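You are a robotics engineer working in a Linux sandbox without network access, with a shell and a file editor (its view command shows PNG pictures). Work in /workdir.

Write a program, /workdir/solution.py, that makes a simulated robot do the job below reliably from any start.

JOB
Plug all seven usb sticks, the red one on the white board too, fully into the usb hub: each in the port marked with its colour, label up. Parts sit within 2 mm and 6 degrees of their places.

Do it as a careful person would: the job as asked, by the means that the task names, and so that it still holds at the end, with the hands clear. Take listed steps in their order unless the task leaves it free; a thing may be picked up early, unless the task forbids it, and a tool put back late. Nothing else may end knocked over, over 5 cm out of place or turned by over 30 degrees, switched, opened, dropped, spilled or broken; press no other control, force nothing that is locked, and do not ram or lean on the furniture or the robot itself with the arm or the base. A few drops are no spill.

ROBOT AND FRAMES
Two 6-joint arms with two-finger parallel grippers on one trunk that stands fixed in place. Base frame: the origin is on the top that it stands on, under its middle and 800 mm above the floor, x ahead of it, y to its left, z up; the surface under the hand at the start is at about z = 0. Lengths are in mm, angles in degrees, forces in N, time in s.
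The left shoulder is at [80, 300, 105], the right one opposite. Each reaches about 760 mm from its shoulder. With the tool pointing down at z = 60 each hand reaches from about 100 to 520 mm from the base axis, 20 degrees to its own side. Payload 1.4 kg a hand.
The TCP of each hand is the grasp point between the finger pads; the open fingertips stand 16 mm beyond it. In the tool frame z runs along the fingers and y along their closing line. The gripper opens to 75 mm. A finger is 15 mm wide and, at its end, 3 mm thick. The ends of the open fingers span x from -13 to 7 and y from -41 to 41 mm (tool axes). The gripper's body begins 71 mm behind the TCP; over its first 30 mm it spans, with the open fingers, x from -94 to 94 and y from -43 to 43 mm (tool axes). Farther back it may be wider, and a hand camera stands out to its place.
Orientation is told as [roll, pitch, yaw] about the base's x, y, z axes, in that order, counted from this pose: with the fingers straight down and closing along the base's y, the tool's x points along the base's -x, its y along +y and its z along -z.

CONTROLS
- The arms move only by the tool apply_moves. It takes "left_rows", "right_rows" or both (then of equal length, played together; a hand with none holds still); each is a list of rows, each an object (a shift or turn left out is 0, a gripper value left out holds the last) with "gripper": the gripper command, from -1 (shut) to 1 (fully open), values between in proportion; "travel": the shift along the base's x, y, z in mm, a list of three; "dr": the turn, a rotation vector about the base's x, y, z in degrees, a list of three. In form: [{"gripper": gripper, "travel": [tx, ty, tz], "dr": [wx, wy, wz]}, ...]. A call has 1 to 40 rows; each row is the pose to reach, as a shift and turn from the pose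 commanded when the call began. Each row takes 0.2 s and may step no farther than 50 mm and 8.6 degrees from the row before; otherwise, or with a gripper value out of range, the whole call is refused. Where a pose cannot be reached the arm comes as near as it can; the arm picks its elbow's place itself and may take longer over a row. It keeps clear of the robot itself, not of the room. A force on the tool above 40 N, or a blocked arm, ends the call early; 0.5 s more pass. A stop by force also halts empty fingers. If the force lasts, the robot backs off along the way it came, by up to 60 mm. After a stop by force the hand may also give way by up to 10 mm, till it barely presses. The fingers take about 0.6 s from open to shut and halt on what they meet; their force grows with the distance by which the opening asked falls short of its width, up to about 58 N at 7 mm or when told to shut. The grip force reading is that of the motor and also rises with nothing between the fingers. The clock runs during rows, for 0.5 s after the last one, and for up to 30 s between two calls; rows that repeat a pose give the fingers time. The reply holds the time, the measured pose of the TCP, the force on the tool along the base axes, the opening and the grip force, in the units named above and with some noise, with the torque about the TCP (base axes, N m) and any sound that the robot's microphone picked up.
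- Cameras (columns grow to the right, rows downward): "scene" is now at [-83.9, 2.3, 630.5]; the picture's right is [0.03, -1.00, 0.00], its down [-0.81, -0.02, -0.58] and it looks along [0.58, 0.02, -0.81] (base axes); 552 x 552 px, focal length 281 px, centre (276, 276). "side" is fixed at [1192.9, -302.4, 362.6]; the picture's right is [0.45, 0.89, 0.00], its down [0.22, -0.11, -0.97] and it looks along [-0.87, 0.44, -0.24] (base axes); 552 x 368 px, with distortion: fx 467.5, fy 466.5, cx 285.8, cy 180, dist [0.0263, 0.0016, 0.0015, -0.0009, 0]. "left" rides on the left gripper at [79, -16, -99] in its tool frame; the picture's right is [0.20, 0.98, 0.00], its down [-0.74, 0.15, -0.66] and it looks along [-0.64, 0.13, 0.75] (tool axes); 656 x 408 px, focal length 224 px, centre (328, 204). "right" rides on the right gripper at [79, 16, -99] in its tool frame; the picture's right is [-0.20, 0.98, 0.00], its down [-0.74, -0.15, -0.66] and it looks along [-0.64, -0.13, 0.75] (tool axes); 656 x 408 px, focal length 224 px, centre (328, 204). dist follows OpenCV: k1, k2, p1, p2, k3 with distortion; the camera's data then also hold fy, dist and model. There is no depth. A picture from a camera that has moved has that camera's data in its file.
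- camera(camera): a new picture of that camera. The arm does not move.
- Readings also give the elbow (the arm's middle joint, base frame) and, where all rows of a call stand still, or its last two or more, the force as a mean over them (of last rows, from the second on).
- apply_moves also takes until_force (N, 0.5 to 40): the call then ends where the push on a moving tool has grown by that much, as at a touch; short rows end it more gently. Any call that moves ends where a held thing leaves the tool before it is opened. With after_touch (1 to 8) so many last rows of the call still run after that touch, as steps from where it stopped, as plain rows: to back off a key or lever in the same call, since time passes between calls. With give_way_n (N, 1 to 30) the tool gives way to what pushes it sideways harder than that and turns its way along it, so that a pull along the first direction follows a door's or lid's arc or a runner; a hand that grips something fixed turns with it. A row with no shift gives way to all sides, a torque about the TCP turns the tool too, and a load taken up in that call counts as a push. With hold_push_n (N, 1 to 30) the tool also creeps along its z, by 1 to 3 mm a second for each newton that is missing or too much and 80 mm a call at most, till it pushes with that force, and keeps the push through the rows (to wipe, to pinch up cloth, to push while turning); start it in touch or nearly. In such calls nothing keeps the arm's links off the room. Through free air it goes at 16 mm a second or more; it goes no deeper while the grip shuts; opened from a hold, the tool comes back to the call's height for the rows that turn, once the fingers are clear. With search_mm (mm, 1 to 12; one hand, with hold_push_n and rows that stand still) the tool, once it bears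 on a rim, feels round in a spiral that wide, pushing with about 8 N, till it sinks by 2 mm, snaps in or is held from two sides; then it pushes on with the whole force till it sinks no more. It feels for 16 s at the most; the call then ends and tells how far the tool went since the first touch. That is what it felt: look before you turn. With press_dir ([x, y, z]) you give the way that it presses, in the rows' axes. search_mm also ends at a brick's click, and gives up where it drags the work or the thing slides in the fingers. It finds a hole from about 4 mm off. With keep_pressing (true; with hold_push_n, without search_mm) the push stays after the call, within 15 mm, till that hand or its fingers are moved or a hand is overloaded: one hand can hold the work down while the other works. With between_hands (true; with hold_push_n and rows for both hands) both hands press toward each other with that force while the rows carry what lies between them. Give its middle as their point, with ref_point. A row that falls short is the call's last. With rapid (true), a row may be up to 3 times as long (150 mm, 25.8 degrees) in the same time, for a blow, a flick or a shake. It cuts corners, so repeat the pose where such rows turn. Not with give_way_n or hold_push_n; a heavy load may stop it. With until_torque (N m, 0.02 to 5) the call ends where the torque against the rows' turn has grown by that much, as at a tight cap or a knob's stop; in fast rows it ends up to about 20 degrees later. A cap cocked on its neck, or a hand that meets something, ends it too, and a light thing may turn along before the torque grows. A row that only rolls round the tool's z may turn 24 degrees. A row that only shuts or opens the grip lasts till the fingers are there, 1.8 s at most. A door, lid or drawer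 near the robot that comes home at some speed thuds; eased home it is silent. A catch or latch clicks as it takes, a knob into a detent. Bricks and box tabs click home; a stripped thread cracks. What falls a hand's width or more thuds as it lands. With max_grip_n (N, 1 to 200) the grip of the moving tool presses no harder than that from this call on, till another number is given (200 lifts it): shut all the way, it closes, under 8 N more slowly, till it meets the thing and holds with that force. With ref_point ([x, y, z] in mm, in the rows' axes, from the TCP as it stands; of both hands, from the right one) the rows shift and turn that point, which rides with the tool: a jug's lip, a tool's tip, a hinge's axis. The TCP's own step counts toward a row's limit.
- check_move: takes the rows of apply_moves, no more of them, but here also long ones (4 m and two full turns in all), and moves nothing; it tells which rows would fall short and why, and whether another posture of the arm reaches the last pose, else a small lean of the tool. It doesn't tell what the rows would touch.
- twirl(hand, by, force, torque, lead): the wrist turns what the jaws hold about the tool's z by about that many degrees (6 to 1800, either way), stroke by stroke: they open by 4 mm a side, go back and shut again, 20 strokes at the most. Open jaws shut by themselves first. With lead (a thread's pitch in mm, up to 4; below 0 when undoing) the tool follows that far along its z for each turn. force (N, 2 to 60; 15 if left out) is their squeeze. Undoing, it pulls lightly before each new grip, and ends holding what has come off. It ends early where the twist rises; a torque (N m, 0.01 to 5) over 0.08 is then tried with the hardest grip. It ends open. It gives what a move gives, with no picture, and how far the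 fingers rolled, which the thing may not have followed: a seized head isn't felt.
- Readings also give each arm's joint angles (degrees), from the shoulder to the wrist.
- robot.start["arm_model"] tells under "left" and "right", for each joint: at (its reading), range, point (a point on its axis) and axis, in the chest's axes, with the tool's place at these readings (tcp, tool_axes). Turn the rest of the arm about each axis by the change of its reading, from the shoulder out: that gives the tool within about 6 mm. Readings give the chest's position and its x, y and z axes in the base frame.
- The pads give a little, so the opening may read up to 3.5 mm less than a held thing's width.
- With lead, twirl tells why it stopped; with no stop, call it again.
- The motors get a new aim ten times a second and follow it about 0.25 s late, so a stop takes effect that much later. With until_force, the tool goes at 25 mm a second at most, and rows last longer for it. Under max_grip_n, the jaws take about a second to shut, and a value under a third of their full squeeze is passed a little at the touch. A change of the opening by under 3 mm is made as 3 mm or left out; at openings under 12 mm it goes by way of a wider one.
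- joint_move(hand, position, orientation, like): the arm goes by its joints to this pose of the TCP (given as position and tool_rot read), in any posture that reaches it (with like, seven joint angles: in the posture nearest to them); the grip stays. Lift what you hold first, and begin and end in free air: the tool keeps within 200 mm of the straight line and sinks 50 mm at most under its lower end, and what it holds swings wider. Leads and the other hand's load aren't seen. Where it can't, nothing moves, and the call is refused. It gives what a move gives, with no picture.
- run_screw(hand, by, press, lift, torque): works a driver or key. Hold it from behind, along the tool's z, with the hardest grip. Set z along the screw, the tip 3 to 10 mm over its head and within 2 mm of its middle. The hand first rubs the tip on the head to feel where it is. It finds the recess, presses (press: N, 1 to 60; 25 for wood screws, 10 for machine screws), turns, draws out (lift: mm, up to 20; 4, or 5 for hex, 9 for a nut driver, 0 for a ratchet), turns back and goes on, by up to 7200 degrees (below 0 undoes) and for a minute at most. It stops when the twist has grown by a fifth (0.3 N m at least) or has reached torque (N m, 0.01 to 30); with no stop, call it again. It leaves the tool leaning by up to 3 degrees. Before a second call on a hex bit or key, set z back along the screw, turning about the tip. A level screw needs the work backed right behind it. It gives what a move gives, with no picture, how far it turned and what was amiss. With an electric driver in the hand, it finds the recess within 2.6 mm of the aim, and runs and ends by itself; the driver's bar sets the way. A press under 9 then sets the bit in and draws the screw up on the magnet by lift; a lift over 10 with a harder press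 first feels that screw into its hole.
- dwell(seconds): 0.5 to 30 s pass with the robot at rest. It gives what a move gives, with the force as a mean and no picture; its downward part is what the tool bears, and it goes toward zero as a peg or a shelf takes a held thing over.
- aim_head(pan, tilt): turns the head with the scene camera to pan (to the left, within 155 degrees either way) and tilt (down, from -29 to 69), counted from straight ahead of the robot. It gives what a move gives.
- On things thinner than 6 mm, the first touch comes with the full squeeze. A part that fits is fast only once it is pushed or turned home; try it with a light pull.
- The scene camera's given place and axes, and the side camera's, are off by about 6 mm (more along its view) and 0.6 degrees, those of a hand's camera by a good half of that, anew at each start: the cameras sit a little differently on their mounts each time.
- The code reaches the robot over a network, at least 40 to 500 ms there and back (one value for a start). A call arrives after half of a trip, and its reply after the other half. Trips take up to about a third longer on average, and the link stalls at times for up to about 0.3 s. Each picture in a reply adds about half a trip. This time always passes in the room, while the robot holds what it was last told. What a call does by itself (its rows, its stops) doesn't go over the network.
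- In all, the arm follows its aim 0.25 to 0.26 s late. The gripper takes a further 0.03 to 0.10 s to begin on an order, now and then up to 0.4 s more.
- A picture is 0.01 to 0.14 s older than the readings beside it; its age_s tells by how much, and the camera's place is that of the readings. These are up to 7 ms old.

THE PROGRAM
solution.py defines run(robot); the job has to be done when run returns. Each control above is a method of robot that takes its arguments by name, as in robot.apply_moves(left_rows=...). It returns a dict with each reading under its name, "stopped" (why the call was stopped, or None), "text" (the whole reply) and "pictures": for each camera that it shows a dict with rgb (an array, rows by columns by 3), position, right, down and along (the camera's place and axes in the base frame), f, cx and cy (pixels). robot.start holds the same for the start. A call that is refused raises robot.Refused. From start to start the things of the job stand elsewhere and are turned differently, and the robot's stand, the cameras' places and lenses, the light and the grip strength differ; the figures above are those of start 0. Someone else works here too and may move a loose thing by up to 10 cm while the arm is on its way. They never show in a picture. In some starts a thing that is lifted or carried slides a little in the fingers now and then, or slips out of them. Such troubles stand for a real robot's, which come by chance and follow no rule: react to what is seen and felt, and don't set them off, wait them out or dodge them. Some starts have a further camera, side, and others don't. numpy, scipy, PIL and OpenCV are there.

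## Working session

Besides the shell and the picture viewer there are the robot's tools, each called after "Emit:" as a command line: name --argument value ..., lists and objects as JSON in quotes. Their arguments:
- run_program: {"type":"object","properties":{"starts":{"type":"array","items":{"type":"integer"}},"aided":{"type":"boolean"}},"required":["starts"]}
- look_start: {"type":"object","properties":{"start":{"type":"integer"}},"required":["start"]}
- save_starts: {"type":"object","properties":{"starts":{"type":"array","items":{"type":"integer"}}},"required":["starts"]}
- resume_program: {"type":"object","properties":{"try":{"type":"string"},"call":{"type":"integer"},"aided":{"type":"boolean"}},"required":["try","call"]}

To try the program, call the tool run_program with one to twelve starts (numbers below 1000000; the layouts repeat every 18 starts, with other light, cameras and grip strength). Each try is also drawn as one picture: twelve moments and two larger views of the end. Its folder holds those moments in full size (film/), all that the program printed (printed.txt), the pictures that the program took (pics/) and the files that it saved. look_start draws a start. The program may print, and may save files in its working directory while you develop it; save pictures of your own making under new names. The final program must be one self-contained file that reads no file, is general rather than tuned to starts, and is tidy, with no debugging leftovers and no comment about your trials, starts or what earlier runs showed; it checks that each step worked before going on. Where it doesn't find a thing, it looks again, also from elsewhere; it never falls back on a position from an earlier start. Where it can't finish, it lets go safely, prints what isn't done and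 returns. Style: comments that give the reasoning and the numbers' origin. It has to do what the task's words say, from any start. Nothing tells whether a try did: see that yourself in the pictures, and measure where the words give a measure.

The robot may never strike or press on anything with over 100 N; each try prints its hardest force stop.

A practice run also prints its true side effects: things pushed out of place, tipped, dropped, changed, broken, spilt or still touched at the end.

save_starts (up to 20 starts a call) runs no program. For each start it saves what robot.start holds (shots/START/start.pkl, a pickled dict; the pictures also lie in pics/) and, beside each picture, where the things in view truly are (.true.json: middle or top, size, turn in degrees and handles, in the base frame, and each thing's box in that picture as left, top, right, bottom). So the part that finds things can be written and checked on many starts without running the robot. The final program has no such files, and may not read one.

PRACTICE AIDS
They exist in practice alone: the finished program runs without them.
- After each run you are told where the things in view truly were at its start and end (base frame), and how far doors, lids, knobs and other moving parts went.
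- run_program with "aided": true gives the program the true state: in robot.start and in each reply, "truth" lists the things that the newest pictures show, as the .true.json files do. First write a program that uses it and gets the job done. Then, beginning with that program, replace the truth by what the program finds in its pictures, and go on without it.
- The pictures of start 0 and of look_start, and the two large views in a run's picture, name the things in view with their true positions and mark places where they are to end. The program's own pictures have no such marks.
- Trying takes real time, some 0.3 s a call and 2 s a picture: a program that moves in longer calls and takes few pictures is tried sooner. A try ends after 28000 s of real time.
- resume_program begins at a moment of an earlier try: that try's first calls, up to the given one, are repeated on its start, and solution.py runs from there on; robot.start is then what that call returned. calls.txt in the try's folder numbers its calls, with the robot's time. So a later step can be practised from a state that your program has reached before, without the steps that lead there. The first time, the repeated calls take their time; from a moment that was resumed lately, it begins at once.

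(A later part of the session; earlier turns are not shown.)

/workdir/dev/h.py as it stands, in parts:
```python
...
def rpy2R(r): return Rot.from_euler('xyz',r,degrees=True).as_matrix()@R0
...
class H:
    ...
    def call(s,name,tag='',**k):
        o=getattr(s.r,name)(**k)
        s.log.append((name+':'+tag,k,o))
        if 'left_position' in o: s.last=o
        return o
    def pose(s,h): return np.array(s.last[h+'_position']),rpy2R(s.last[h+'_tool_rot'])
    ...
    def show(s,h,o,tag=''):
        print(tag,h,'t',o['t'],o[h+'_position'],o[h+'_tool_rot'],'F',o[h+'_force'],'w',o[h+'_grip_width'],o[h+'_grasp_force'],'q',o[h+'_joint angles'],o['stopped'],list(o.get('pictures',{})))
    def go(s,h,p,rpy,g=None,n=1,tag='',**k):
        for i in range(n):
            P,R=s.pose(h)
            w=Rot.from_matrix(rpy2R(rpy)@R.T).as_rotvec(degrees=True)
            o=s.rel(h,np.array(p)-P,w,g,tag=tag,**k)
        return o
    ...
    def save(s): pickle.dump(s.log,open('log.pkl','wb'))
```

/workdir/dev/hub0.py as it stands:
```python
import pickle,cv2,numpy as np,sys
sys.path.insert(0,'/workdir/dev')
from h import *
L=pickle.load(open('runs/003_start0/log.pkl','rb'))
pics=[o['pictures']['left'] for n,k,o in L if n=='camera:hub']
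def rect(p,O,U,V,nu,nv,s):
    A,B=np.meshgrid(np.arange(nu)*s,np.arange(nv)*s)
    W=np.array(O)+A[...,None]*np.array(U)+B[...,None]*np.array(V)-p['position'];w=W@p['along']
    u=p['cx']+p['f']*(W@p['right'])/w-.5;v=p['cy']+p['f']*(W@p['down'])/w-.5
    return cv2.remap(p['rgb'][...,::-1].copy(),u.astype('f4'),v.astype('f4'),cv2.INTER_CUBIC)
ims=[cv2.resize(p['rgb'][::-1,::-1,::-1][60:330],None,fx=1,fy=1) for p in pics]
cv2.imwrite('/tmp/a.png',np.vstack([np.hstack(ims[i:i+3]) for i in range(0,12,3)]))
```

View /tmp/a.png

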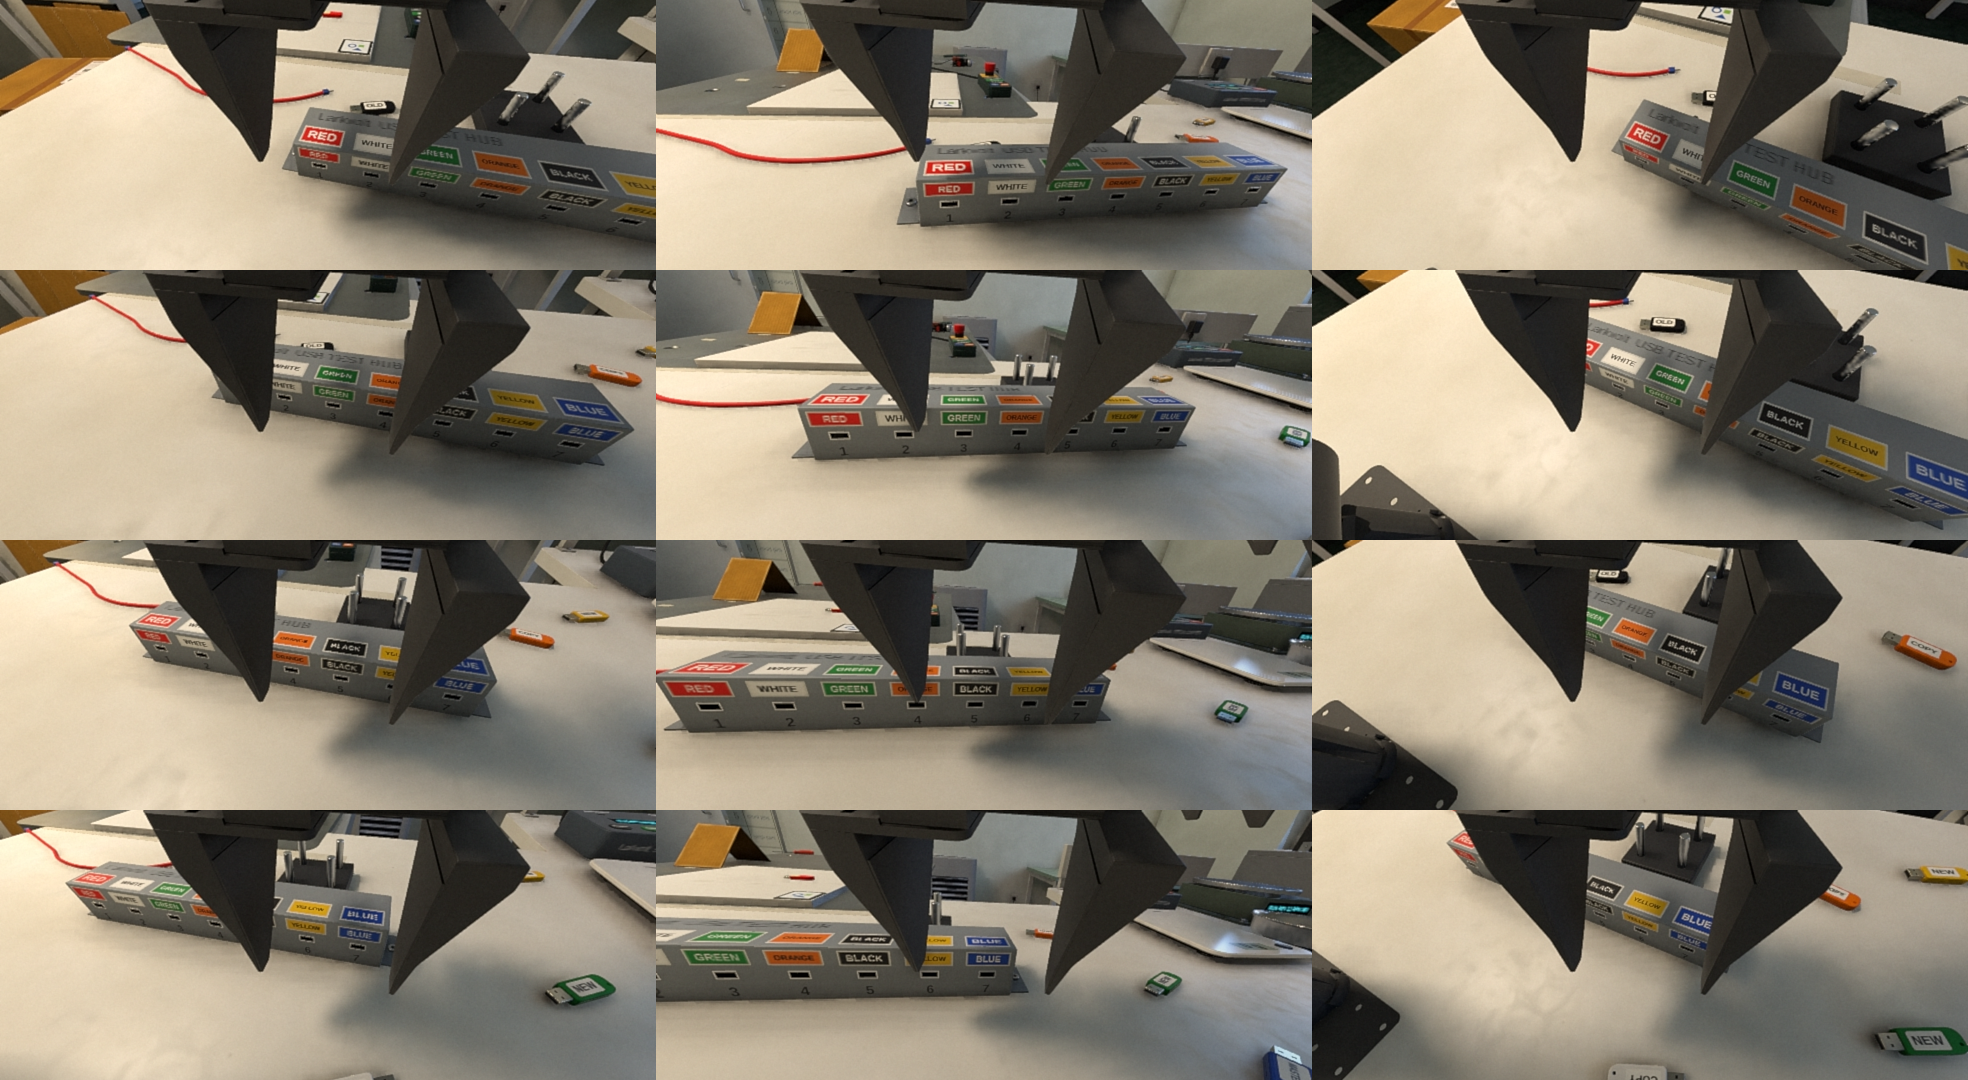

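```bash
cd /workdir; cat >> dev/hub0.py <<'E'
from scipy.optimize import least_squares
# hand-read points (montage coordinates) : (pic, kind, index, X, Y)
def px(k,X,Y):
    X-= (k%3)*656; Y-=(k//3)*270; Y+=60
    return 656-X,408-Y
obs=[]
def add(k,kind,lst):
    for i,X,Y in lst: obs.append((k,kind,i,*px(k,X,Y)))
add(1,'p',[(0,949.5,204),(1,1009,202),(2,1065,199),(3,1117,196.5),(4,1166,194),(5,1211,192),(6,1254,190)])
add(1,'f',[(0,948,189),(1,1011,187),(3,1123,183),(4,1173,181),(5,1220,179),(6,1264,177)])
add(1,'t',[(0,946,167),(1,1007,166),(3,1114,163.5),(4,1163,162),(5,1208,161),(6,1250,160)])
add(4,'p',[(0,840,436),(1,905,435),(2,963,433),(3,1019,432.5),(5,1119,430.5),(6,1164,430)])
add(4,'f',[(0,835,419),(2,963,418),(3,1021,417),(5,1126,416),(6,1172,415)])
add(4,'t',[(0,839,399),(2,963,400),(3,1019,400),(6,1163,401)])
add(4,'b',[(0,815,459),(6,1173,447)]); add(4,'c',[(0,801,408),(6,1193,408)])
add(7,'p',[(0,710,707),(1,784,706),(2,853,706),(3,917,705),(4,975,704.5),(5,1029,704)])
add(7,'f',[(0,699,689),(1,777,689),(2,849,689),(4,975,689)]); add(7,'t',[(0,710,667),(1,785,668),(2,853,669),(4,973,671)])
add(3,'p',[(2,333,404),(5,503,433),(6,572,444)]);add(3,'f',[(2,334,394),(5,513,423),(6,587,434)]);add(3,'t',[(2,335,373),(5,515,400),(6,586,410)])
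add(3,'b',[(6,579,464)]);add(3,'c',[(6,635,431)]);add(3,'d',[(6,591,383)])
add(0,'p',[(0,320,166),(2,425,186),(3,487,197),(4,555,209),(5,630,222)]);add(0,'t',[(0,322,136),(3,499,165),(4,568,176)]);add(0,'f',[(0,317,157),(3,496,187),(4,569,200)]);add(0,'d',[(0,307,108)])
ks=sorted(set(o[0] for o in obs))
def P3(g,kind,i):
    y=(3-i)*46;s=1 if i==0 else -1
    return {'p':(0,y,g[0]),'f':(0,y,g[1]),'t':(g[3],y,g[2]),'b':(0,s*g[4],0),'c':(0,s*g[4],g[2]),'d':(g[5],s*g[4],g[2])}[kind]
def cam(k,x):
    p=dict(pics[k]);j=6+6*ks.index(k);R=Rot.from_rotvec(x[j+3:j+6],degrees=True).as_matrix()
    p['position']=p['position']+x[j:j+3]-np.array([270,123,0])
    for a in('right','down','along'):p[a]=R@p[a]
    return p
def res(x):
    r=[]
    for k,kind,i,u,v in obs:
        p=cam(k,x);W=np.array(P3(x,kind,i))-p['position'];w=W@p['along']
        r+=[p['cx']+p['f']*W@p['right']/w-u,p['cy']+p['f']*W@p['down']/w-v]
    return np.array(r)
x=np.r_[24,36,46,14,161,50,np.zeros(6*len(ks))]
s=least_squares(res,x,loss='soft_l1');x=s.x;print(x[:6].round(1),res(x).std());print(x[6:].reshape(-1,6).round(1))
pickle.dump({k:cam(k,x) for k in ks},open('/tmp/cams0.pkl','wb'))
a=rect(cam(7,x),(0,170,55),(0,-1,0),(0,0,-1),1800,600,.1);b=rect(cam(0,x),(55,170,x[2]),(0,-1,0),(-1,0,0),1800,600,.1)
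for im in(a,b):
    for c in range(0,1800,100):cv2.line(im,(c,0),(c,15),(0,255,255))
    for c in range(0,600,50):cv2.line(im,(0,c),(15,c),(0,255,255))
cv2.imwrite('/tmp/a.png',np.vstack([b,a]))
E
python3 dev/hub0.py
```

```text
[ 20.4  34.5  43.4  14.5 157.9  51. ] 0.7698656333900407
[[ 13.3 -16.3  -6.5   2.2  -0.4   1.7]
 [  8.6 -13.6 -11.2   0.8  -2.5   1.8]
 [  9.4 -16.1 -11.5   1.2  -1.8   1.9]
 [ 10.3 -13.8  -9.6  -0.   -1.8   1.6]
 [ 15.3 -14.8  -0.3  -0.4   1.9   1.4]]
```

View /tmp/a.png

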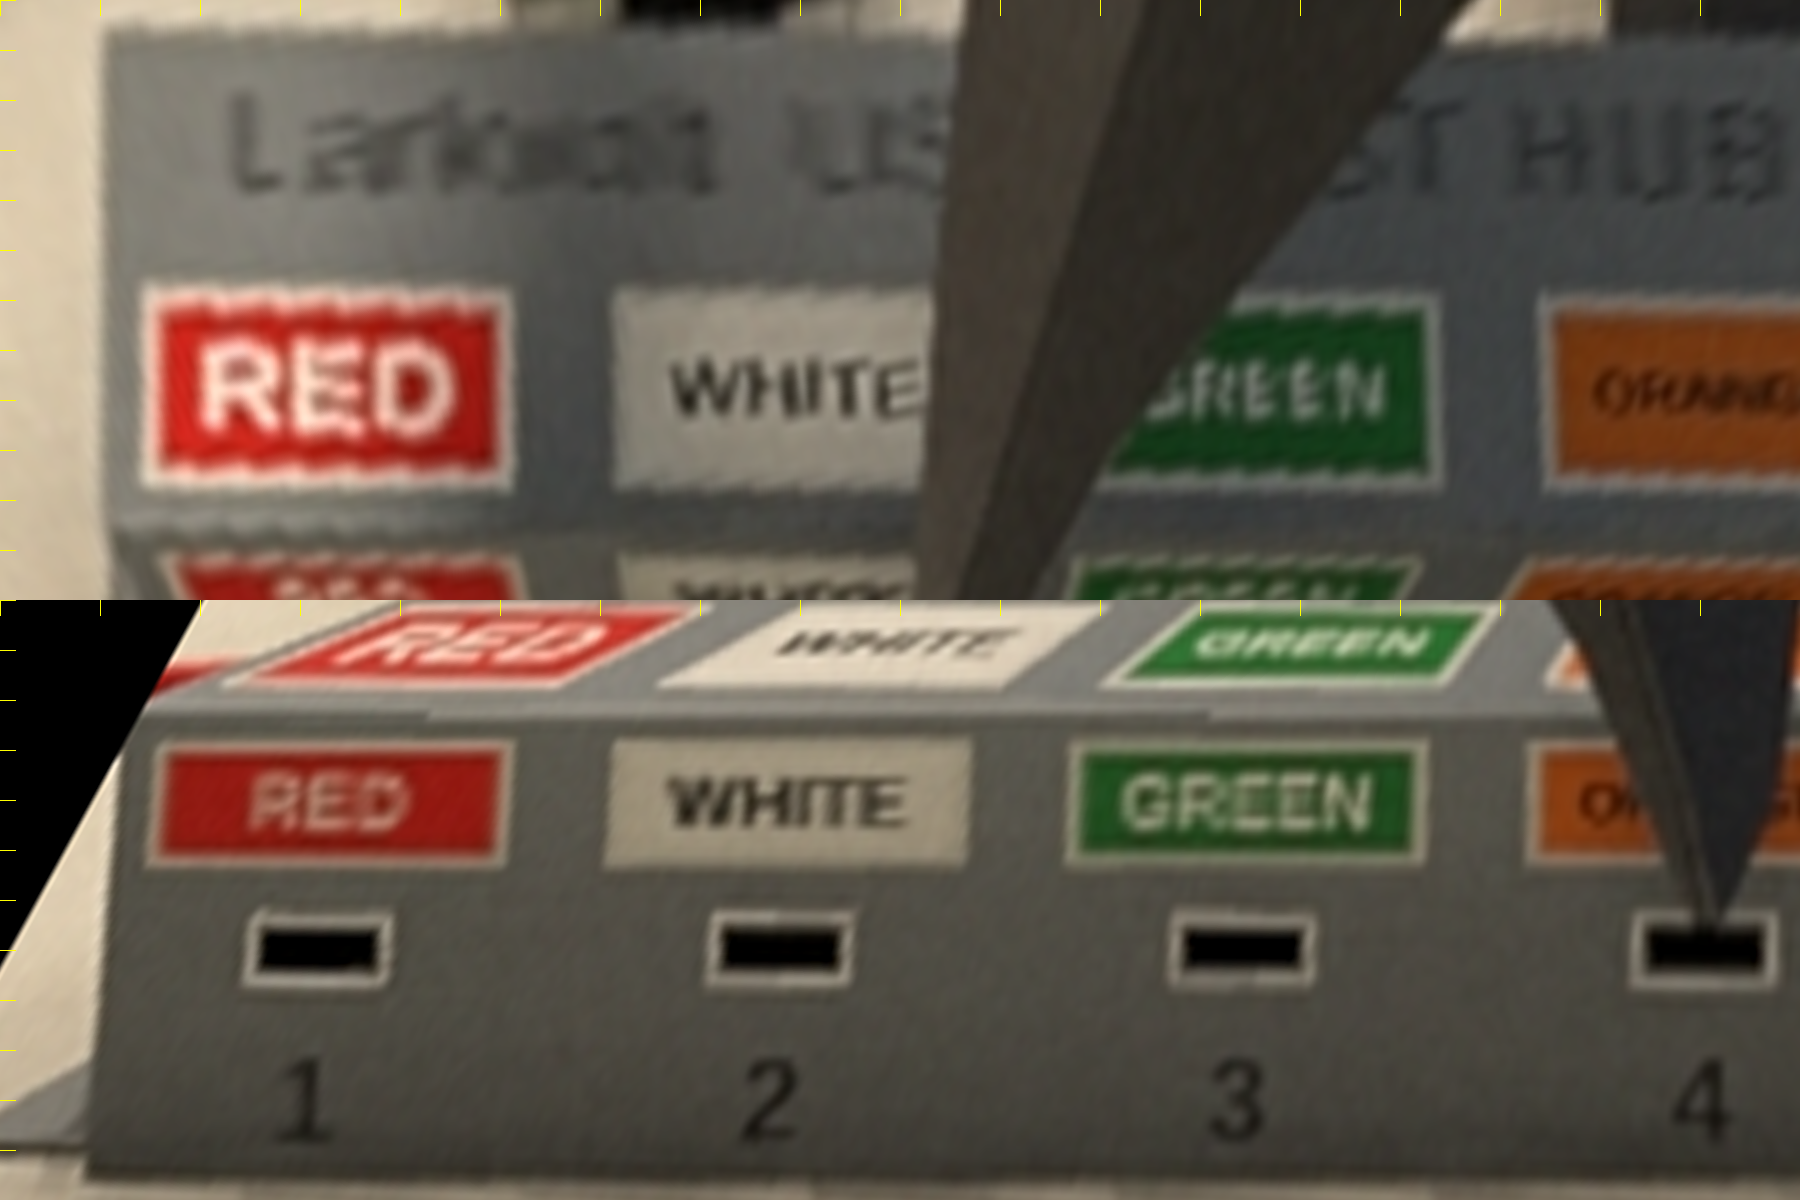

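```bash
cd /workdir; cat > dev/hub1.py <<'E'
# photometric bundle adjustment of the hub's geometry
import pickle,cv2,numpy as np,sys
sys.path.insert(0,'/workdir/dev')
from h import *
from scipy.special import ndtr
from scipy.optimize import least_squares
from scipy.sparse import lil_matrix
L=pickle.load(open('runs/003_start0/log.pkl','rb'))
recs=[];last=None
for n,k,o in L:
    if 'left_position' in o:last=o
    if n=='camera:hub':recs.append((o['pictures']['left'],last))
def RP(p):
    R=np.c_[p['right'],p['down'],p['along']];u,_,v=np.linalg.svd(R);return u@v,np.array(p['position'])
COL=np.array([[200,30,30],[215,215,210],[30,130,50],[215,100,25],[30,30,32],[215,170,25],[30,65,170]],float)
G0=np.array([23,37,46.2,14.5, 7.3,3.7,6.2,2.4, 18,6.5,1.1,18,10,1.1,0.0,0.6])
def feats(g):
    F=[]
    for i in range(7):
        y=(3-i)*46
        F.append(('p',i,np.array([g[14],y,g[0]]),2,g[4],g[5],g[6],g[7]))
        F.append(('f',i,np.array([0,y,g[1]]),2,g[8],g[9],g[8]-g[10],g[9]-g[10]))
        F.append(('t',i,np.array([g[3],y,g[2]]),0,g[11],g[12],g[11]-g[13],g[12]-g[13]))
    return F
def local(R,p,f,uv,ft):
    c,ax=ft[2],ft[3];n=2-ax
    d=np.c_[(uv-[327.5,203.5])/f,np.ones(len(uv))]@R.T
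    t=(c[n]-p[n])/d[:,n];X=p+d*t[:,None]-c
    sc=[np.hypot(*(t[:,None]/f*(R[a,:2][None]-d[:,a:a+1]/d[:,n:n+1]*R[n,:2][None])).T) for a in(1,ax)]
    return X[:,1],X[:,ax],sc[0],sc[1]
def basis(R,p,f,uv,ft,sig):
    a,b,sa,sb=local(R,p,f,uv,ft)
    box=lambda h,x,s:ndtr((h-x)/s/sig)-ndtr((-h-x)/s/sig)
    return np.c_[np.ones(len(a)),box(ft[4],a,sa)*box(ft[5],b,sb),box(ft[6],a,sa)*box(ft[7],b,sb),a/20]
def proj(R,p,f,X):
    q=(X-p)@R;return q[...,:2]/q[...,2:]*f+[327.5,203.5]
def patch(R,p,f,ft,m):
    e=np.zeros((4,3));e[:,1]=np.array([1,1,-1,-1])*(ft[4]+m);e[:,ft[3]]=np.array([1,-1,-1,1])*(ft[5]+m)
    if (((ft[2]+e-p)@R)[:,2]<30).any():return None
    q=proj(R,p,f,ft[2]+e);lo=np.floor(q.min(0)).astype(int);hi=np.ceil(q.max(0)).astype(int)
    if lo.min()<1 or hi[0]>654 or hi[1]>406:return None
    U,V=np.meshgrid(np.arange(lo[0],hi[0]+1),np.arange(lo[1],hi[1]+1));uv=np.c_[U.ravel(),V.ravel()]
    a,b,sa,sb=local(R,p,f,uv,ft)
    ok=(abs(a)<ft[4]+m)&(abs(b)<ft[5]+m)
    if ft[0]!='p':ok&=~((abs(a)<ft[6]-1.6)&(abs(b)<(3.6 if ft[0]=='f' else 6)))
    return uv,ok,U.shape,lo
fing=np.zeros((408,656),'u1')
cv2.fillPoly(fing,[np.array([(262,155),(272,160),(245,340),(385,340),(380,180),(400,180),(445,240),(520,345),(500,408),(150,408),(120,290)])],1)
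def coarse(rgb,R,p,f,rad):
    out=[]
    for ft in feats(G0):
        q=patch(R,p,f,ft,2)
        if q is None:continue
        uv,ok,sh,lo=q
        if fing[uv[ok,1],uv[ok,0]].any() or ok.sum()<40:continue
        B=basis(R,p,f,uv,ft,.6);fill=COL[ft[1]] if ft[0]!='p' else np.zeros(3)
        T=(B[:,:1]*np.array([110,112,115])+B[:,1:2]*100+B[:,2:3]*(fill-212)).reshape(*sh,3).astype('f4')
        im=cv2.copyMakeBorder(rgb,rad,rad,rad,rad,cv2.BORDER_REPLICATE)[lo[1]:lo[1]+sh[0]+2*rad,lo[0]:lo[0]+sh[1]+2*rad].astype('f4')
        S=np.nan_to_num(cv2.matchTemplate(im,T,cv2.TM_CCOEFF_NORMED,mask=ok.reshape(sh).astype('f4')))
        j=np.unravel_index(S.argmax(),S.shape)
        if S.max()>.55:out.append((ft[2],proj(R,p,f,ft[2])+[j[1]-rad,j[0]-rad]))
    return out
def mv(R,p,x):return Rot.from_rotvec(x[3:],degrees=True).as_matrix()@R,p+x[:3]
cams=[]
for pic,_ in recs:
    R,p=RP(pic);p=p-[270,123,0];R,p=mv(R,p,np.array([11,-15,-7,1,-1.5,1.7]))
    for rad in(12,5,2):
        m=coarse(pic['rgb'],R,p,224.2,rad);X=np.array([a for a,b in m]);U=np.array([b for a,b in m])
        s=least_squares(lambda x:np.r_[(proj(*mv(R,p,x),224.2,X)-U).ravel(),x/[8,8,8,3,3,3]],np.zeros(6),loss='cauchy',f_scale=1+rad/6)
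        R,p=mv(R,p,s.x)
    cams.append((R,p));print(len(m),np.median(abs(s.fun)).round(2),end=' | ')
g=G0.copy()
for it in range(3):
    P=[]
    for k,(R,p) in enumerate(cams):
        for j,ft in enumerate(feats(g)):
            q=patch(R,p,224.2,ft,1.9)
            if q is None:continue
            uv=q[0][q[1]]
            if fing[uv[:,1],uv[:,0]].any() or len(uv)<40:continue
            I=recs[k][0]['rgb'][uv[:,1],uv[:,0]].astype(float);P.append((k,j,uv,I/I.std(0).mean()))
    def res(x):
        F=feats(x[:16]);C=[mv(*c,x[16+6*k:22+6*k]) for k,c in enumerate(cams)];r=[]
        for k,j,uv,I in P:
            B=basis(*C[k],224.2,uv,F[j],x[15]);r.append((I-B@np.linalg.solve(B.T@B+1e-6*np.eye(4),B.T@I)).ravel())
        return np.concatenate(r+[[1e3*(x[0]-23)]])
    n=sum(I.size for *_,I in P)+1;S=lil_matrix((n,16+6*len(cams)));S[:,:16]=1;o=0
    for k,j,uv,I in P:S[o:o+I.size,16+6*k:22+6*k]=1;o+=I.size
    x=np.r_[g,np.zeros(6*len(cams))];S=S.tocsc()
    for _ in range(4):
        r=res(x);J=np.zeros((n,len(x)))
        for a in range(22):
            d=np.zeros(len(x));idx=[a] if a<16 else list(range(a,len(x),6));d[idx]=1e-3;dr=(res(x+d)-r)/1e-3
            for b in idx:rows=S[:,b].indices;J[rows,b]=dr[rows]
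        w=1/(1+(r/.5)**2);x-=np.linalg.solve(J.T@(J*w[:,None])+1e-3*np.eye(len(x)),J.T@(w*r))
    g=x[:16];cams=[mv(*c,x[16+6*k:22+6*k]) for k,c in enumerate(cams)];print('\n',g.round(2),res(x).std().round(3),len(P))
pickle.dump((cams,[r[1] for r in recs],[RP(r[0]) for r in recs]),open('/tmp/cams1.pkl','wb'))
for (R,p),(pic,o) in zip(cams,recs):
    R1,p1=RP(pic);print((p+[270,123,0]-p1).round(1),Rot.from_matrix(R@R1.T).as_rotvec(degrees=True).round(2),o['left_joint angles'])
E
time python3 dev/hub1.py
```

```text
12 0.0 | 17 0.0 | 11 0.0 | 9 0.0 | 12 0.0 | 12 0.0 | 9 0.0 | 11 0.0 | 8 0.0 | 14 0.0 | 10 0.0 | 7 0.03 | 
 [23.   36.99 46.13 14.27  7.24  3.6   5.91  2.01 17.94  6.18  1.28 18.14
  9.93  1.68 -0.12  0.57] 0.332 132

 [23.   36.99 46.15 14.26  7.24  3.6   5.91  2.   17.94  6.16  1.29 18.14
  9.95  1.7  -0.1   0.57] 0.27 134

 [23.   36.99 46.16 14.26  7.24  3.6   5.91  2.   17.94  6.16  1.29 18.14
  9.95  1.7  -0.1   0.57] 0.269 134
[  9.5 -11.   -9.6] [ 1.22 -2.02  1.11] [13.0, -12.8, 0.0, 123.9, 68.8, 90.0, 13.3]
[ 10.3 -11.6  -7. ] [ 0.5  -1.71  1.63] [14.9, -28.7, 0.0, 135.9, 52.6, 88.0, -4.9]
[  8.8 -10.8 -11.3] [ 1.95 -2.02  0.62] [6.1, 0.4, 0.0, 111.6, 81.7, 84.5, 20.5]
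[  8.8 -12.1 -10.7] [ 0.79 -2.4   1.1 ] [34.8, -9.0, 0.0, 125.1, 63.8, 89.7, 35.1]
[  9.7 -13.4  -7.9] [-0.1  -2.17  1.5 ] [41.6, -23.7, 0.0, 137.9, 46.9, 97.5, 20.2]
[  8.5 -11.6 -12.3] [ 1.56 -2.49  0.76] [24.9, 0.5, 0.0, 116.0, 75.2, 80.1, 39.3]
[  8.8 -12.8 -11.1] [ 0.53 -2.5   1.32] [48.9, 3.4, 0.0, 113.2, 63.1, 90.0, 49.0]
[  8.6 -14.3  -8.6] [-0.38 -2.15  1.35] [55.6, -8.5, 0.0, 126.5, 45.1, 101.8, 34.0]
[  7.1 -12.7 -12.7] [ 1.3  -2.6   0.81] [39.6, 8.8, 0.0, 106.8, 73.5, 77.6, 53.5]
[  8.6 -13.2 -11.9] [ 0.32 -2.51  1.3 ] [57.7, 16.7, 0.0, 97.6, 65.7, 90.1, 57.8]
[  8.1 -14.7  -9.3] [-0.53 -2.22  1.44] [63.9, 7.0, 0.0, 111.0, 46.7, 103.9, 42.0]
[  6.8 -12.7 -12. ] [ 1.04 -2.43  0.81] [49.7, 20.3, 0.0, 92.0, 74.6, 76.4, 63.7]
real	0m16.742s
user	0m16.133s
sys	0m1.184s
```

```bash
cd /workdir
cat > dev/kin0.py <<'E'
import pickle,numpy as np,sys
sys.path.insert(0,'/workdir/dev')
from h import *
from scipy.optimize import least_squares
cams,reads,rep=pickle.load(open('/tmp/cams1.pkl','rb'))
M=pickle.load(open('shots/0/start.pkl','rb'))['arm_model']['left']
J=[0,1,3,4,5,6]
def fk(q):
    R=np.eye(3);t=np.array([0,0,105.]);P=[];A=[]
    for j,a in zip(J,q):
        ax=np.array(M['axis'][j]);ax/=np.linalg.norm(ax);pt=np.array(M['point'][j])
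        P.append(R@pt+t);A.append(R@ax)
        Q=Rot.from_rotvec(ax*(a-M['at'][j]),degrees=True).as_matrix();t=t+R@(pt-Q@pt);R=R@Q
    return R@np.array(M['tool_axes']).T,R@M['tcp']+t,np.array(P),np.array(A)
for o in reads[:4]:
    R,p,_,_=fk(np.array(o['left_joint angles'])[J]);print((p-o['left_position']).round(2),Rot.from_matrix(R@rpy2R(o['left_tool_rot']).T).as_rotvec(degrees=True).round(2))
def grav(P,A,p):
    m=[(1,(P[1]+P[2])/2,1.5),(2,(P[2]+P[3])/2,1.0),(3,P[4],.45),(5,P[5],.9)]
    return np.array([sum(A[i]@np.cross(c-P[i],[0,0,-9.81e-3*k]) for l,c,k in m if l>=i) for i in range(6)])
def model(x,o,Rp,sag):
    q=np.array(o['left_joint angles'])[J];R,p,P,A=fk(q)
    R2,p2,_,_=fk(q+x[:6]+(grav(P,A,p)*np.r_[0,x[17:21],0] if sag else 0))
    Rc,pc=Rp;D=R2@R.T
    return D@Rc@Rot.from_rotvec(x[9:12],degrees=True).as_matrix(),p2+D@(pc-p)+R2@x[6:9]
for sag in(0,1):
    def res(x):
        r=[];Hh=Rot.from_euler('z',x[15],degrees=True).as_matrix()
        for (R,p),o,Rp in zip(cams,reads,rep):
            R1,p1=model(x,o,Rp,sag);r+=[(Hh@p*(1+x[16]/100)+x[12:15]+[270,123,0]-p1)/.3,Rot.from_matrix(Hh@R@R1.T).as_rotvec(degrees=True)/.1]
        return np.concatenate(r+[x[:6]/2,x[6:9]/2.5,x[9:12]/.3,x[12:16]/[10,10,3,2],x[16:17]/3,x[17:]/1])
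    s=least_squares(res,np.zeros(21));x=s.x;sd=np.sqrt(np.diag(np.linalg.inv(s.jac.T@s.jac)))
    print('q',x[:6].round(2),sd[:6].round(2),'\ncam',x[6:12].round(2),'hub',x[12:17].round(2),sd[12:17].round(2),'sag',x[17:].round(2),sd[17:].round(2));print((s.fun[:72].reshape(-1,6)*([.3]*3+[.1]*3)).std(0).round(2))
E
python3 dev/kin0.py
```

```text
[0.01 0.12 0.06] [-0.02  0.    0.  ]
[0.58 0.05 0.25] [ 0.06 -0.12  0.02]
[ 0.29 -0.15  0.16] [-0.03 -0.07  0.04]
[0.25 0.12 0.04] [-0.   -0.11  0.  ]
q [ 0.38  0.5   0.35 -1.62  1.54  1.37] [1.17 0.09 0.35 0.37 0.08 0.3 ] 
cam [-0.48 -0.42  2.53 -0.88 -0.12 -0.1 ] hub [-5.13  7.69  0.93 -0.11  0.18] [3.47 4.33 1.81 1.17 0.17] sag [0. 0. 0. 0.] [1. 1. 1. 1.]
[0.35 0.17 0.3  0.11 0.18 0.09]
q [ 0.41  0.49 -0.44 -1.56  1.36  1.33] [1.18 0.21 0.68 0.4  0.11 0.3 ] 
cam [-0.69  0.35  3.54 -1.    0.02 -0.04] hub [-5.01  8.11  0.89 -0.16  0.18] [3.5  4.36 1.96 1.18 0.18] sag [0.   0.13 0.46 1.01] [0.02 0.14 0.13 0.58]
[0.36 0.21 0.31 0.07 0.09 0.09]
```

```bash
cd /workdir
cat dev/h.py > solution.py; cat >> solution.py <<'E'
import re
def run(robot):
    h=H(robot)
    def chk(hand,poses):
        P,R=h.pose(hand)
        rows=[dict(travel=list(map(float,np.array(p)-P)),dr=list(map(float,Rot.from_matrix(rpy2R(r)@R.T).as_rotvec(degrees=True)))) for p,r in poses]
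        return robot.check_move(**{hand+'_rows':rows})['text']
    try:
        h.go('left',[330,200,120],[0,0,0],g=-0.45)
        h.go('right',[330,-250,120],[0,0,0],g=-0.45)
        out=open('reach.txt','w')
        for hand,ys in(('left',(345,322,311,300,265,219,173,127,80,35,-10,-60,-120)),('right',(-120,-70,-20,30,80,130))):
            for y in ys:
                s=[]
                for pitch in(-20,-10,0,10,20):
                    t=chk(hand,[((280,y,35),(0,pitch,0)),((60,y,35),(0,pitch,0))])
                    out.write(f'{hand} {y} {pitch} {t}\n')
                    m=re.search(r'row 2: ([^;]*); short by ([\d.]+) mm and ([\d.]+)',t)
                    s.append(('!' if 'row 1' in t else '')+(f'{60+float(m[2]):.0f}/{float(m[3]):.0f}{m[1][-4:]}' if m else 'ok'))
                print(hand,y,s)
        out.close()
        for (x,y,yaw) in((270,-193,118),(402,-118,74),(169,-187,-55),(476,-218,109)):
            for z,p,dy,back in((70,0,0,0),(50,-20,0,0),(50,0,-35,-30),(60,-20,30,-10)):
                yw=yaw+dy
                P=[x-back*np.cos(np.radians(yw)),y-back*np.sin(np.radians(yw)),z]
                r=h.call('apply_moves',right_rows=h.rows(np.array(P)-h.pose('right')[0],Rot.from_matrix(rpy2R([0,p,yw])@h.pose('right')[1].T).as_rotvec(degrees=True),g=1)) if abs(yw-h.last['right_tool_rot'][2])<100 else None
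                if r is None:
                    for mid in(30,yw):
                        h.call('apply_moves',right_rows=h.rows(np.array(P)+[0,0,20]-h.pose('right')[0],Rot.from_matrix(rpy2R([0,p,mid])@h.pose('right')[1].T).as_rotvec(degrees=True),g=1))
                h.cam('right','stick')
    finally:
        h.save()
E
```

```text
(no output)
```

Emit:
run_program --starts '[0]'

```text
start 0: the program ran to its end; ended at 63 s after 132 calls; force stops 0; side effects: none; picture: runs/004_start0/film.png
truly, at the start (base frame, mm): usb stick middle [679.0, 355.0, 17.0], turned -89.0 degrees; usb stick middle [152.0, -21.0, 4.0], turned 114.0 degrees; usb stick middle [270.0, -193.0, 4.0], turned -62.0 degrees; usb stick middle [402.0, -118.0, 4.0], turned -106.0 degrees; usb stick middle [378.0, 230.0, 4.0], turned -72.0 degrees; usb stick middle [476.0, -218.0, 4.0], turned -71.0 degrees; usb stick middle [169.0, -187.0, 4.0], turned 125.0 degrees; crimp pin middle [404.0, 294.0, 3.0], turned -59.0 degrees; bench scale middle [425.0, -400.0, 9.0], turned -90.0 degrees; camera target plate middle [533.0, 275.0, 14.0], turned -91.0 degrees; bench scale tare button middle [339.0, -455.0, 19.0], slid to -0.0 (shut 0.0, open 2.0); copier power key middle [590.0, -366.0, 46.0], slid to -0.0 (shut 0.0, open 2.0); dowel pin middle [416.0, 91.0, 29.0], turned -90.0 degrees; dowel pin middle [364.0, 91.0, 29.0], turned -90.0 degrees; red test lead middle [395.0, 494.0, 3.0]; pin stand middle [390.0, 65.0, 9.0], turned -90.0 degrees
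truly, at the end (base frame, mm): usb stick middle [679.0, 355.0, 17.0], turned -89.0 degrees; usb stick middle [152.0, -21.0, 4.0], turned 114.0 degrees; usb stick middle [270.0, -193.0, 4.0], turned -62.0 degrees; usb stick middle [402.0, -118.0, 4.0], turned -106.0 degrees; usb stick middle [378.0, 230.0, 4.0], turned -72.0 degrees; usb stick middle [476.0, -218.0, 4.0], turned -71.0 degrees; usb stick middle [169.0, -187.0, 4.0], turned 125.0 degrees; dowel pin middle [364.0, 91.0, 29.0], turned -90.0 degrees; dowel pin middle [416.0, 91.0, 29.0], turned -90.0 degrees; crimp pin middle [404.0, 294.0, 3.0], turned -59.0 degrees; pin stand middle [390.0, 65.0, 9.0], turned -90.0 degrees; dowel pin middle [364.0, 39.0, 29.0], turned -90.0 degrees; copier power key middle [590.0, -366.0, 46.0], slid to -0.0 (shut 0.0, open 2.0); bench scale middle [425.0, -400.0, 9.0], turned -90.0 degrees; dowel pin middle [416.0, 39.0, 29.0], turned -90.0 degrees; camera target plate middle [533.0, 275.0, 14.0], turned -91.0 degrees
truly, parts that move: bench scale tare button slides from 0 (shut) to 2 (open) mm: -0 at the start, -0 to -0 on the way, -0 at the end; copier power key slides from 0 (shut) to 2 (open) mm: -0 at the start, -0 to -0 on the way, -0 at the end; pendant reverse key slides from 0 (shut) to 2 (open) mm: -0 at the start, -0 to -0 on the way, -0 at the end
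 left t 1.4 [329.6, 200.1, 119.5] [-0.4, 0.2, -0.4] F [-0.3, 0.3, -1.4] w 20.3 0.0 q [17.5, 12.5, 0.0, 92.0, 75.6, 89.6, 17.1] None []
 right t 2.7 [329.6, -250.5, 120.1] [0.1, 0.6, 0.2] F [4.1, 0.6, 2.0] w 21.1 0.1 q [8.9, 10.4, 0.0, 94.5, 75.7, 89.8, 8.7] None []
left 345 ['257/0body', '236/0body', '216/0body', '196/0body', '172/0body']
left 322 ['264/0body', '243/0body', '224/0body', '204/0body', '180/0body']
left 311 ['264/0body', '243/0body', '222/0body', '203/0body', '181/0body']
left 300 ['261/0body', '242/0body', '220/0body', '200/0body', '178/0body']
left 265 ['236/0body', '210/0body', '184/0body', '154/0body', '129/0body']
left 219 ['144/0body', '132/0body', '119/0body', '114/0body', '113/0body']
left 173 ['106/0body', '101/0body', '96/0body', '91/0body', '88/0body']
left 127 ['ok', 'ok', 'ok', 'ok', 'ok']
left 80 ['ok', 'ok', 'ok', 'ok', 'ok']
left 35 ['156/0body', '125/0body', '101/0body', '75/0body', 'ok']
left -10 ['146/0body', '102/0body', '78/0body', 'ok', '64/0body']
left -60 ['ok', 'ok', 'ok', 'ok', '!ok']
left -120 ['ok', '225/0 arm', '!ok', '!ok', '!ok']
right -120 ['ok', 'ok', 'ok', 'ok', 'ok']
right -70 ['ok', 'ok', 'ok', 'ok', 'ok']
right -20 ['158/0body', '132/0body', '107/0body', '82/0body', 'ok']
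right 30 ['66/0body', 'ok', 'ok', 'ok', 'ok']
right 80 ['264/0 arm', '!ok', '!ok', '!ok', '!ok']
right 130 ['!ok', '!ok', '!ok', '!ok', '!ok']
```

```bash
cd /workdir
python3 - <<'E'
import pickle,cv2,numpy as np,json
L=pickle.load(open('runs/004_start0/log.pkl','rb'))
ims=[o['pictures']['right']['rgb'][::-1,::-1,::-1] for n,k,o in L if n=='camera:stick']
t=[cv2.resize(i[170:370,200:470],None,fx=1.8,fy=1.8,interpolation=cv2.INTER_CUBIC) for i in ims]
cv2.imwrite('/tmp/a.png',np.vstack([np.hstack(t[i:i+4]) for i in range(0,16,4)]))
for s in range(18):
    d=pickle.load(open(f'shots/{s}/start.pkl','rb'));p=d['pictures']['scene']
    X,Y=np.meshgrid(np.arange(130,330,1.),np.arange(-200,400,1.),indexing='ij')
    P=np.stack([X,Y,X*0+47],-1)-p['position'];w=P@p['along']
    im=cv2.remap(p['rgb'],(p['cx']+p['f']*(P@p['right'])/w-.5).astype('f4'),(p['cy']+p['f']*(P@p['down'])/w-.5).astype('f4'),cv2.INTER_LINEAR)
    COL=np.array([[200,30,30],[215,215,210],[30,130,50],[215,100,25],[30,30,32],[215,170,25],[30,65,170]],float)
    T=np.full((27,321,3),120,'f4')
    for i in range(7):c=160+(3-i)*46;T[4:23,c-17:c+18]=COL[i]
    S=cv2.matchTemplate(im.astype('f4'),T,cv2.TM_CCOEFF_NORMED);j=np.unravel_index(S.argmax(),S.shape)
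    print(s,'face',130+j[0]+13-14,'mid y',-200+j[1]+160,'red y',-200+j[1]+160+138,S.max().round(2),end=' | ')
E
```

```text
0 face 261 mid y 119 red y 257 0.59 | 1 face 204 mid y 180 red y 318 0.66 | 2 face 207 mid y 172 red y 310 0.69 | 3 face 270 mid y 129 red y 267 0.73 | 4 face 200 mid y 32 red y 170 0.66 | 5 face 208 mid y 136 red y 274 0.72 | 6 face 212 mid y 129 red y 267 0.61 | 7 face 257 mid y 136 red y 274 0.68 | 8 face 210 mid y 138 red y 276 0.72 | 9 face 256 mid y 34 red y 172 0.68 | 10 face 269 mid y 73 red y 211 0.76 | 11 face 168 mid y 71 red y 209 0.71 | 12 face 208 mid y 74 red y 212 0.66 | 13 face 147 mid y 80 red y 218 0.69 | 14 face 199 mid y 174 red y 312 0.69 | 15 face 269 mid y 134 red y 272 0.71 | 16 face 210 mid y 80 red y 218 0.7 | 17 face 214 mid y 77 red y 215 0.69 | 
```

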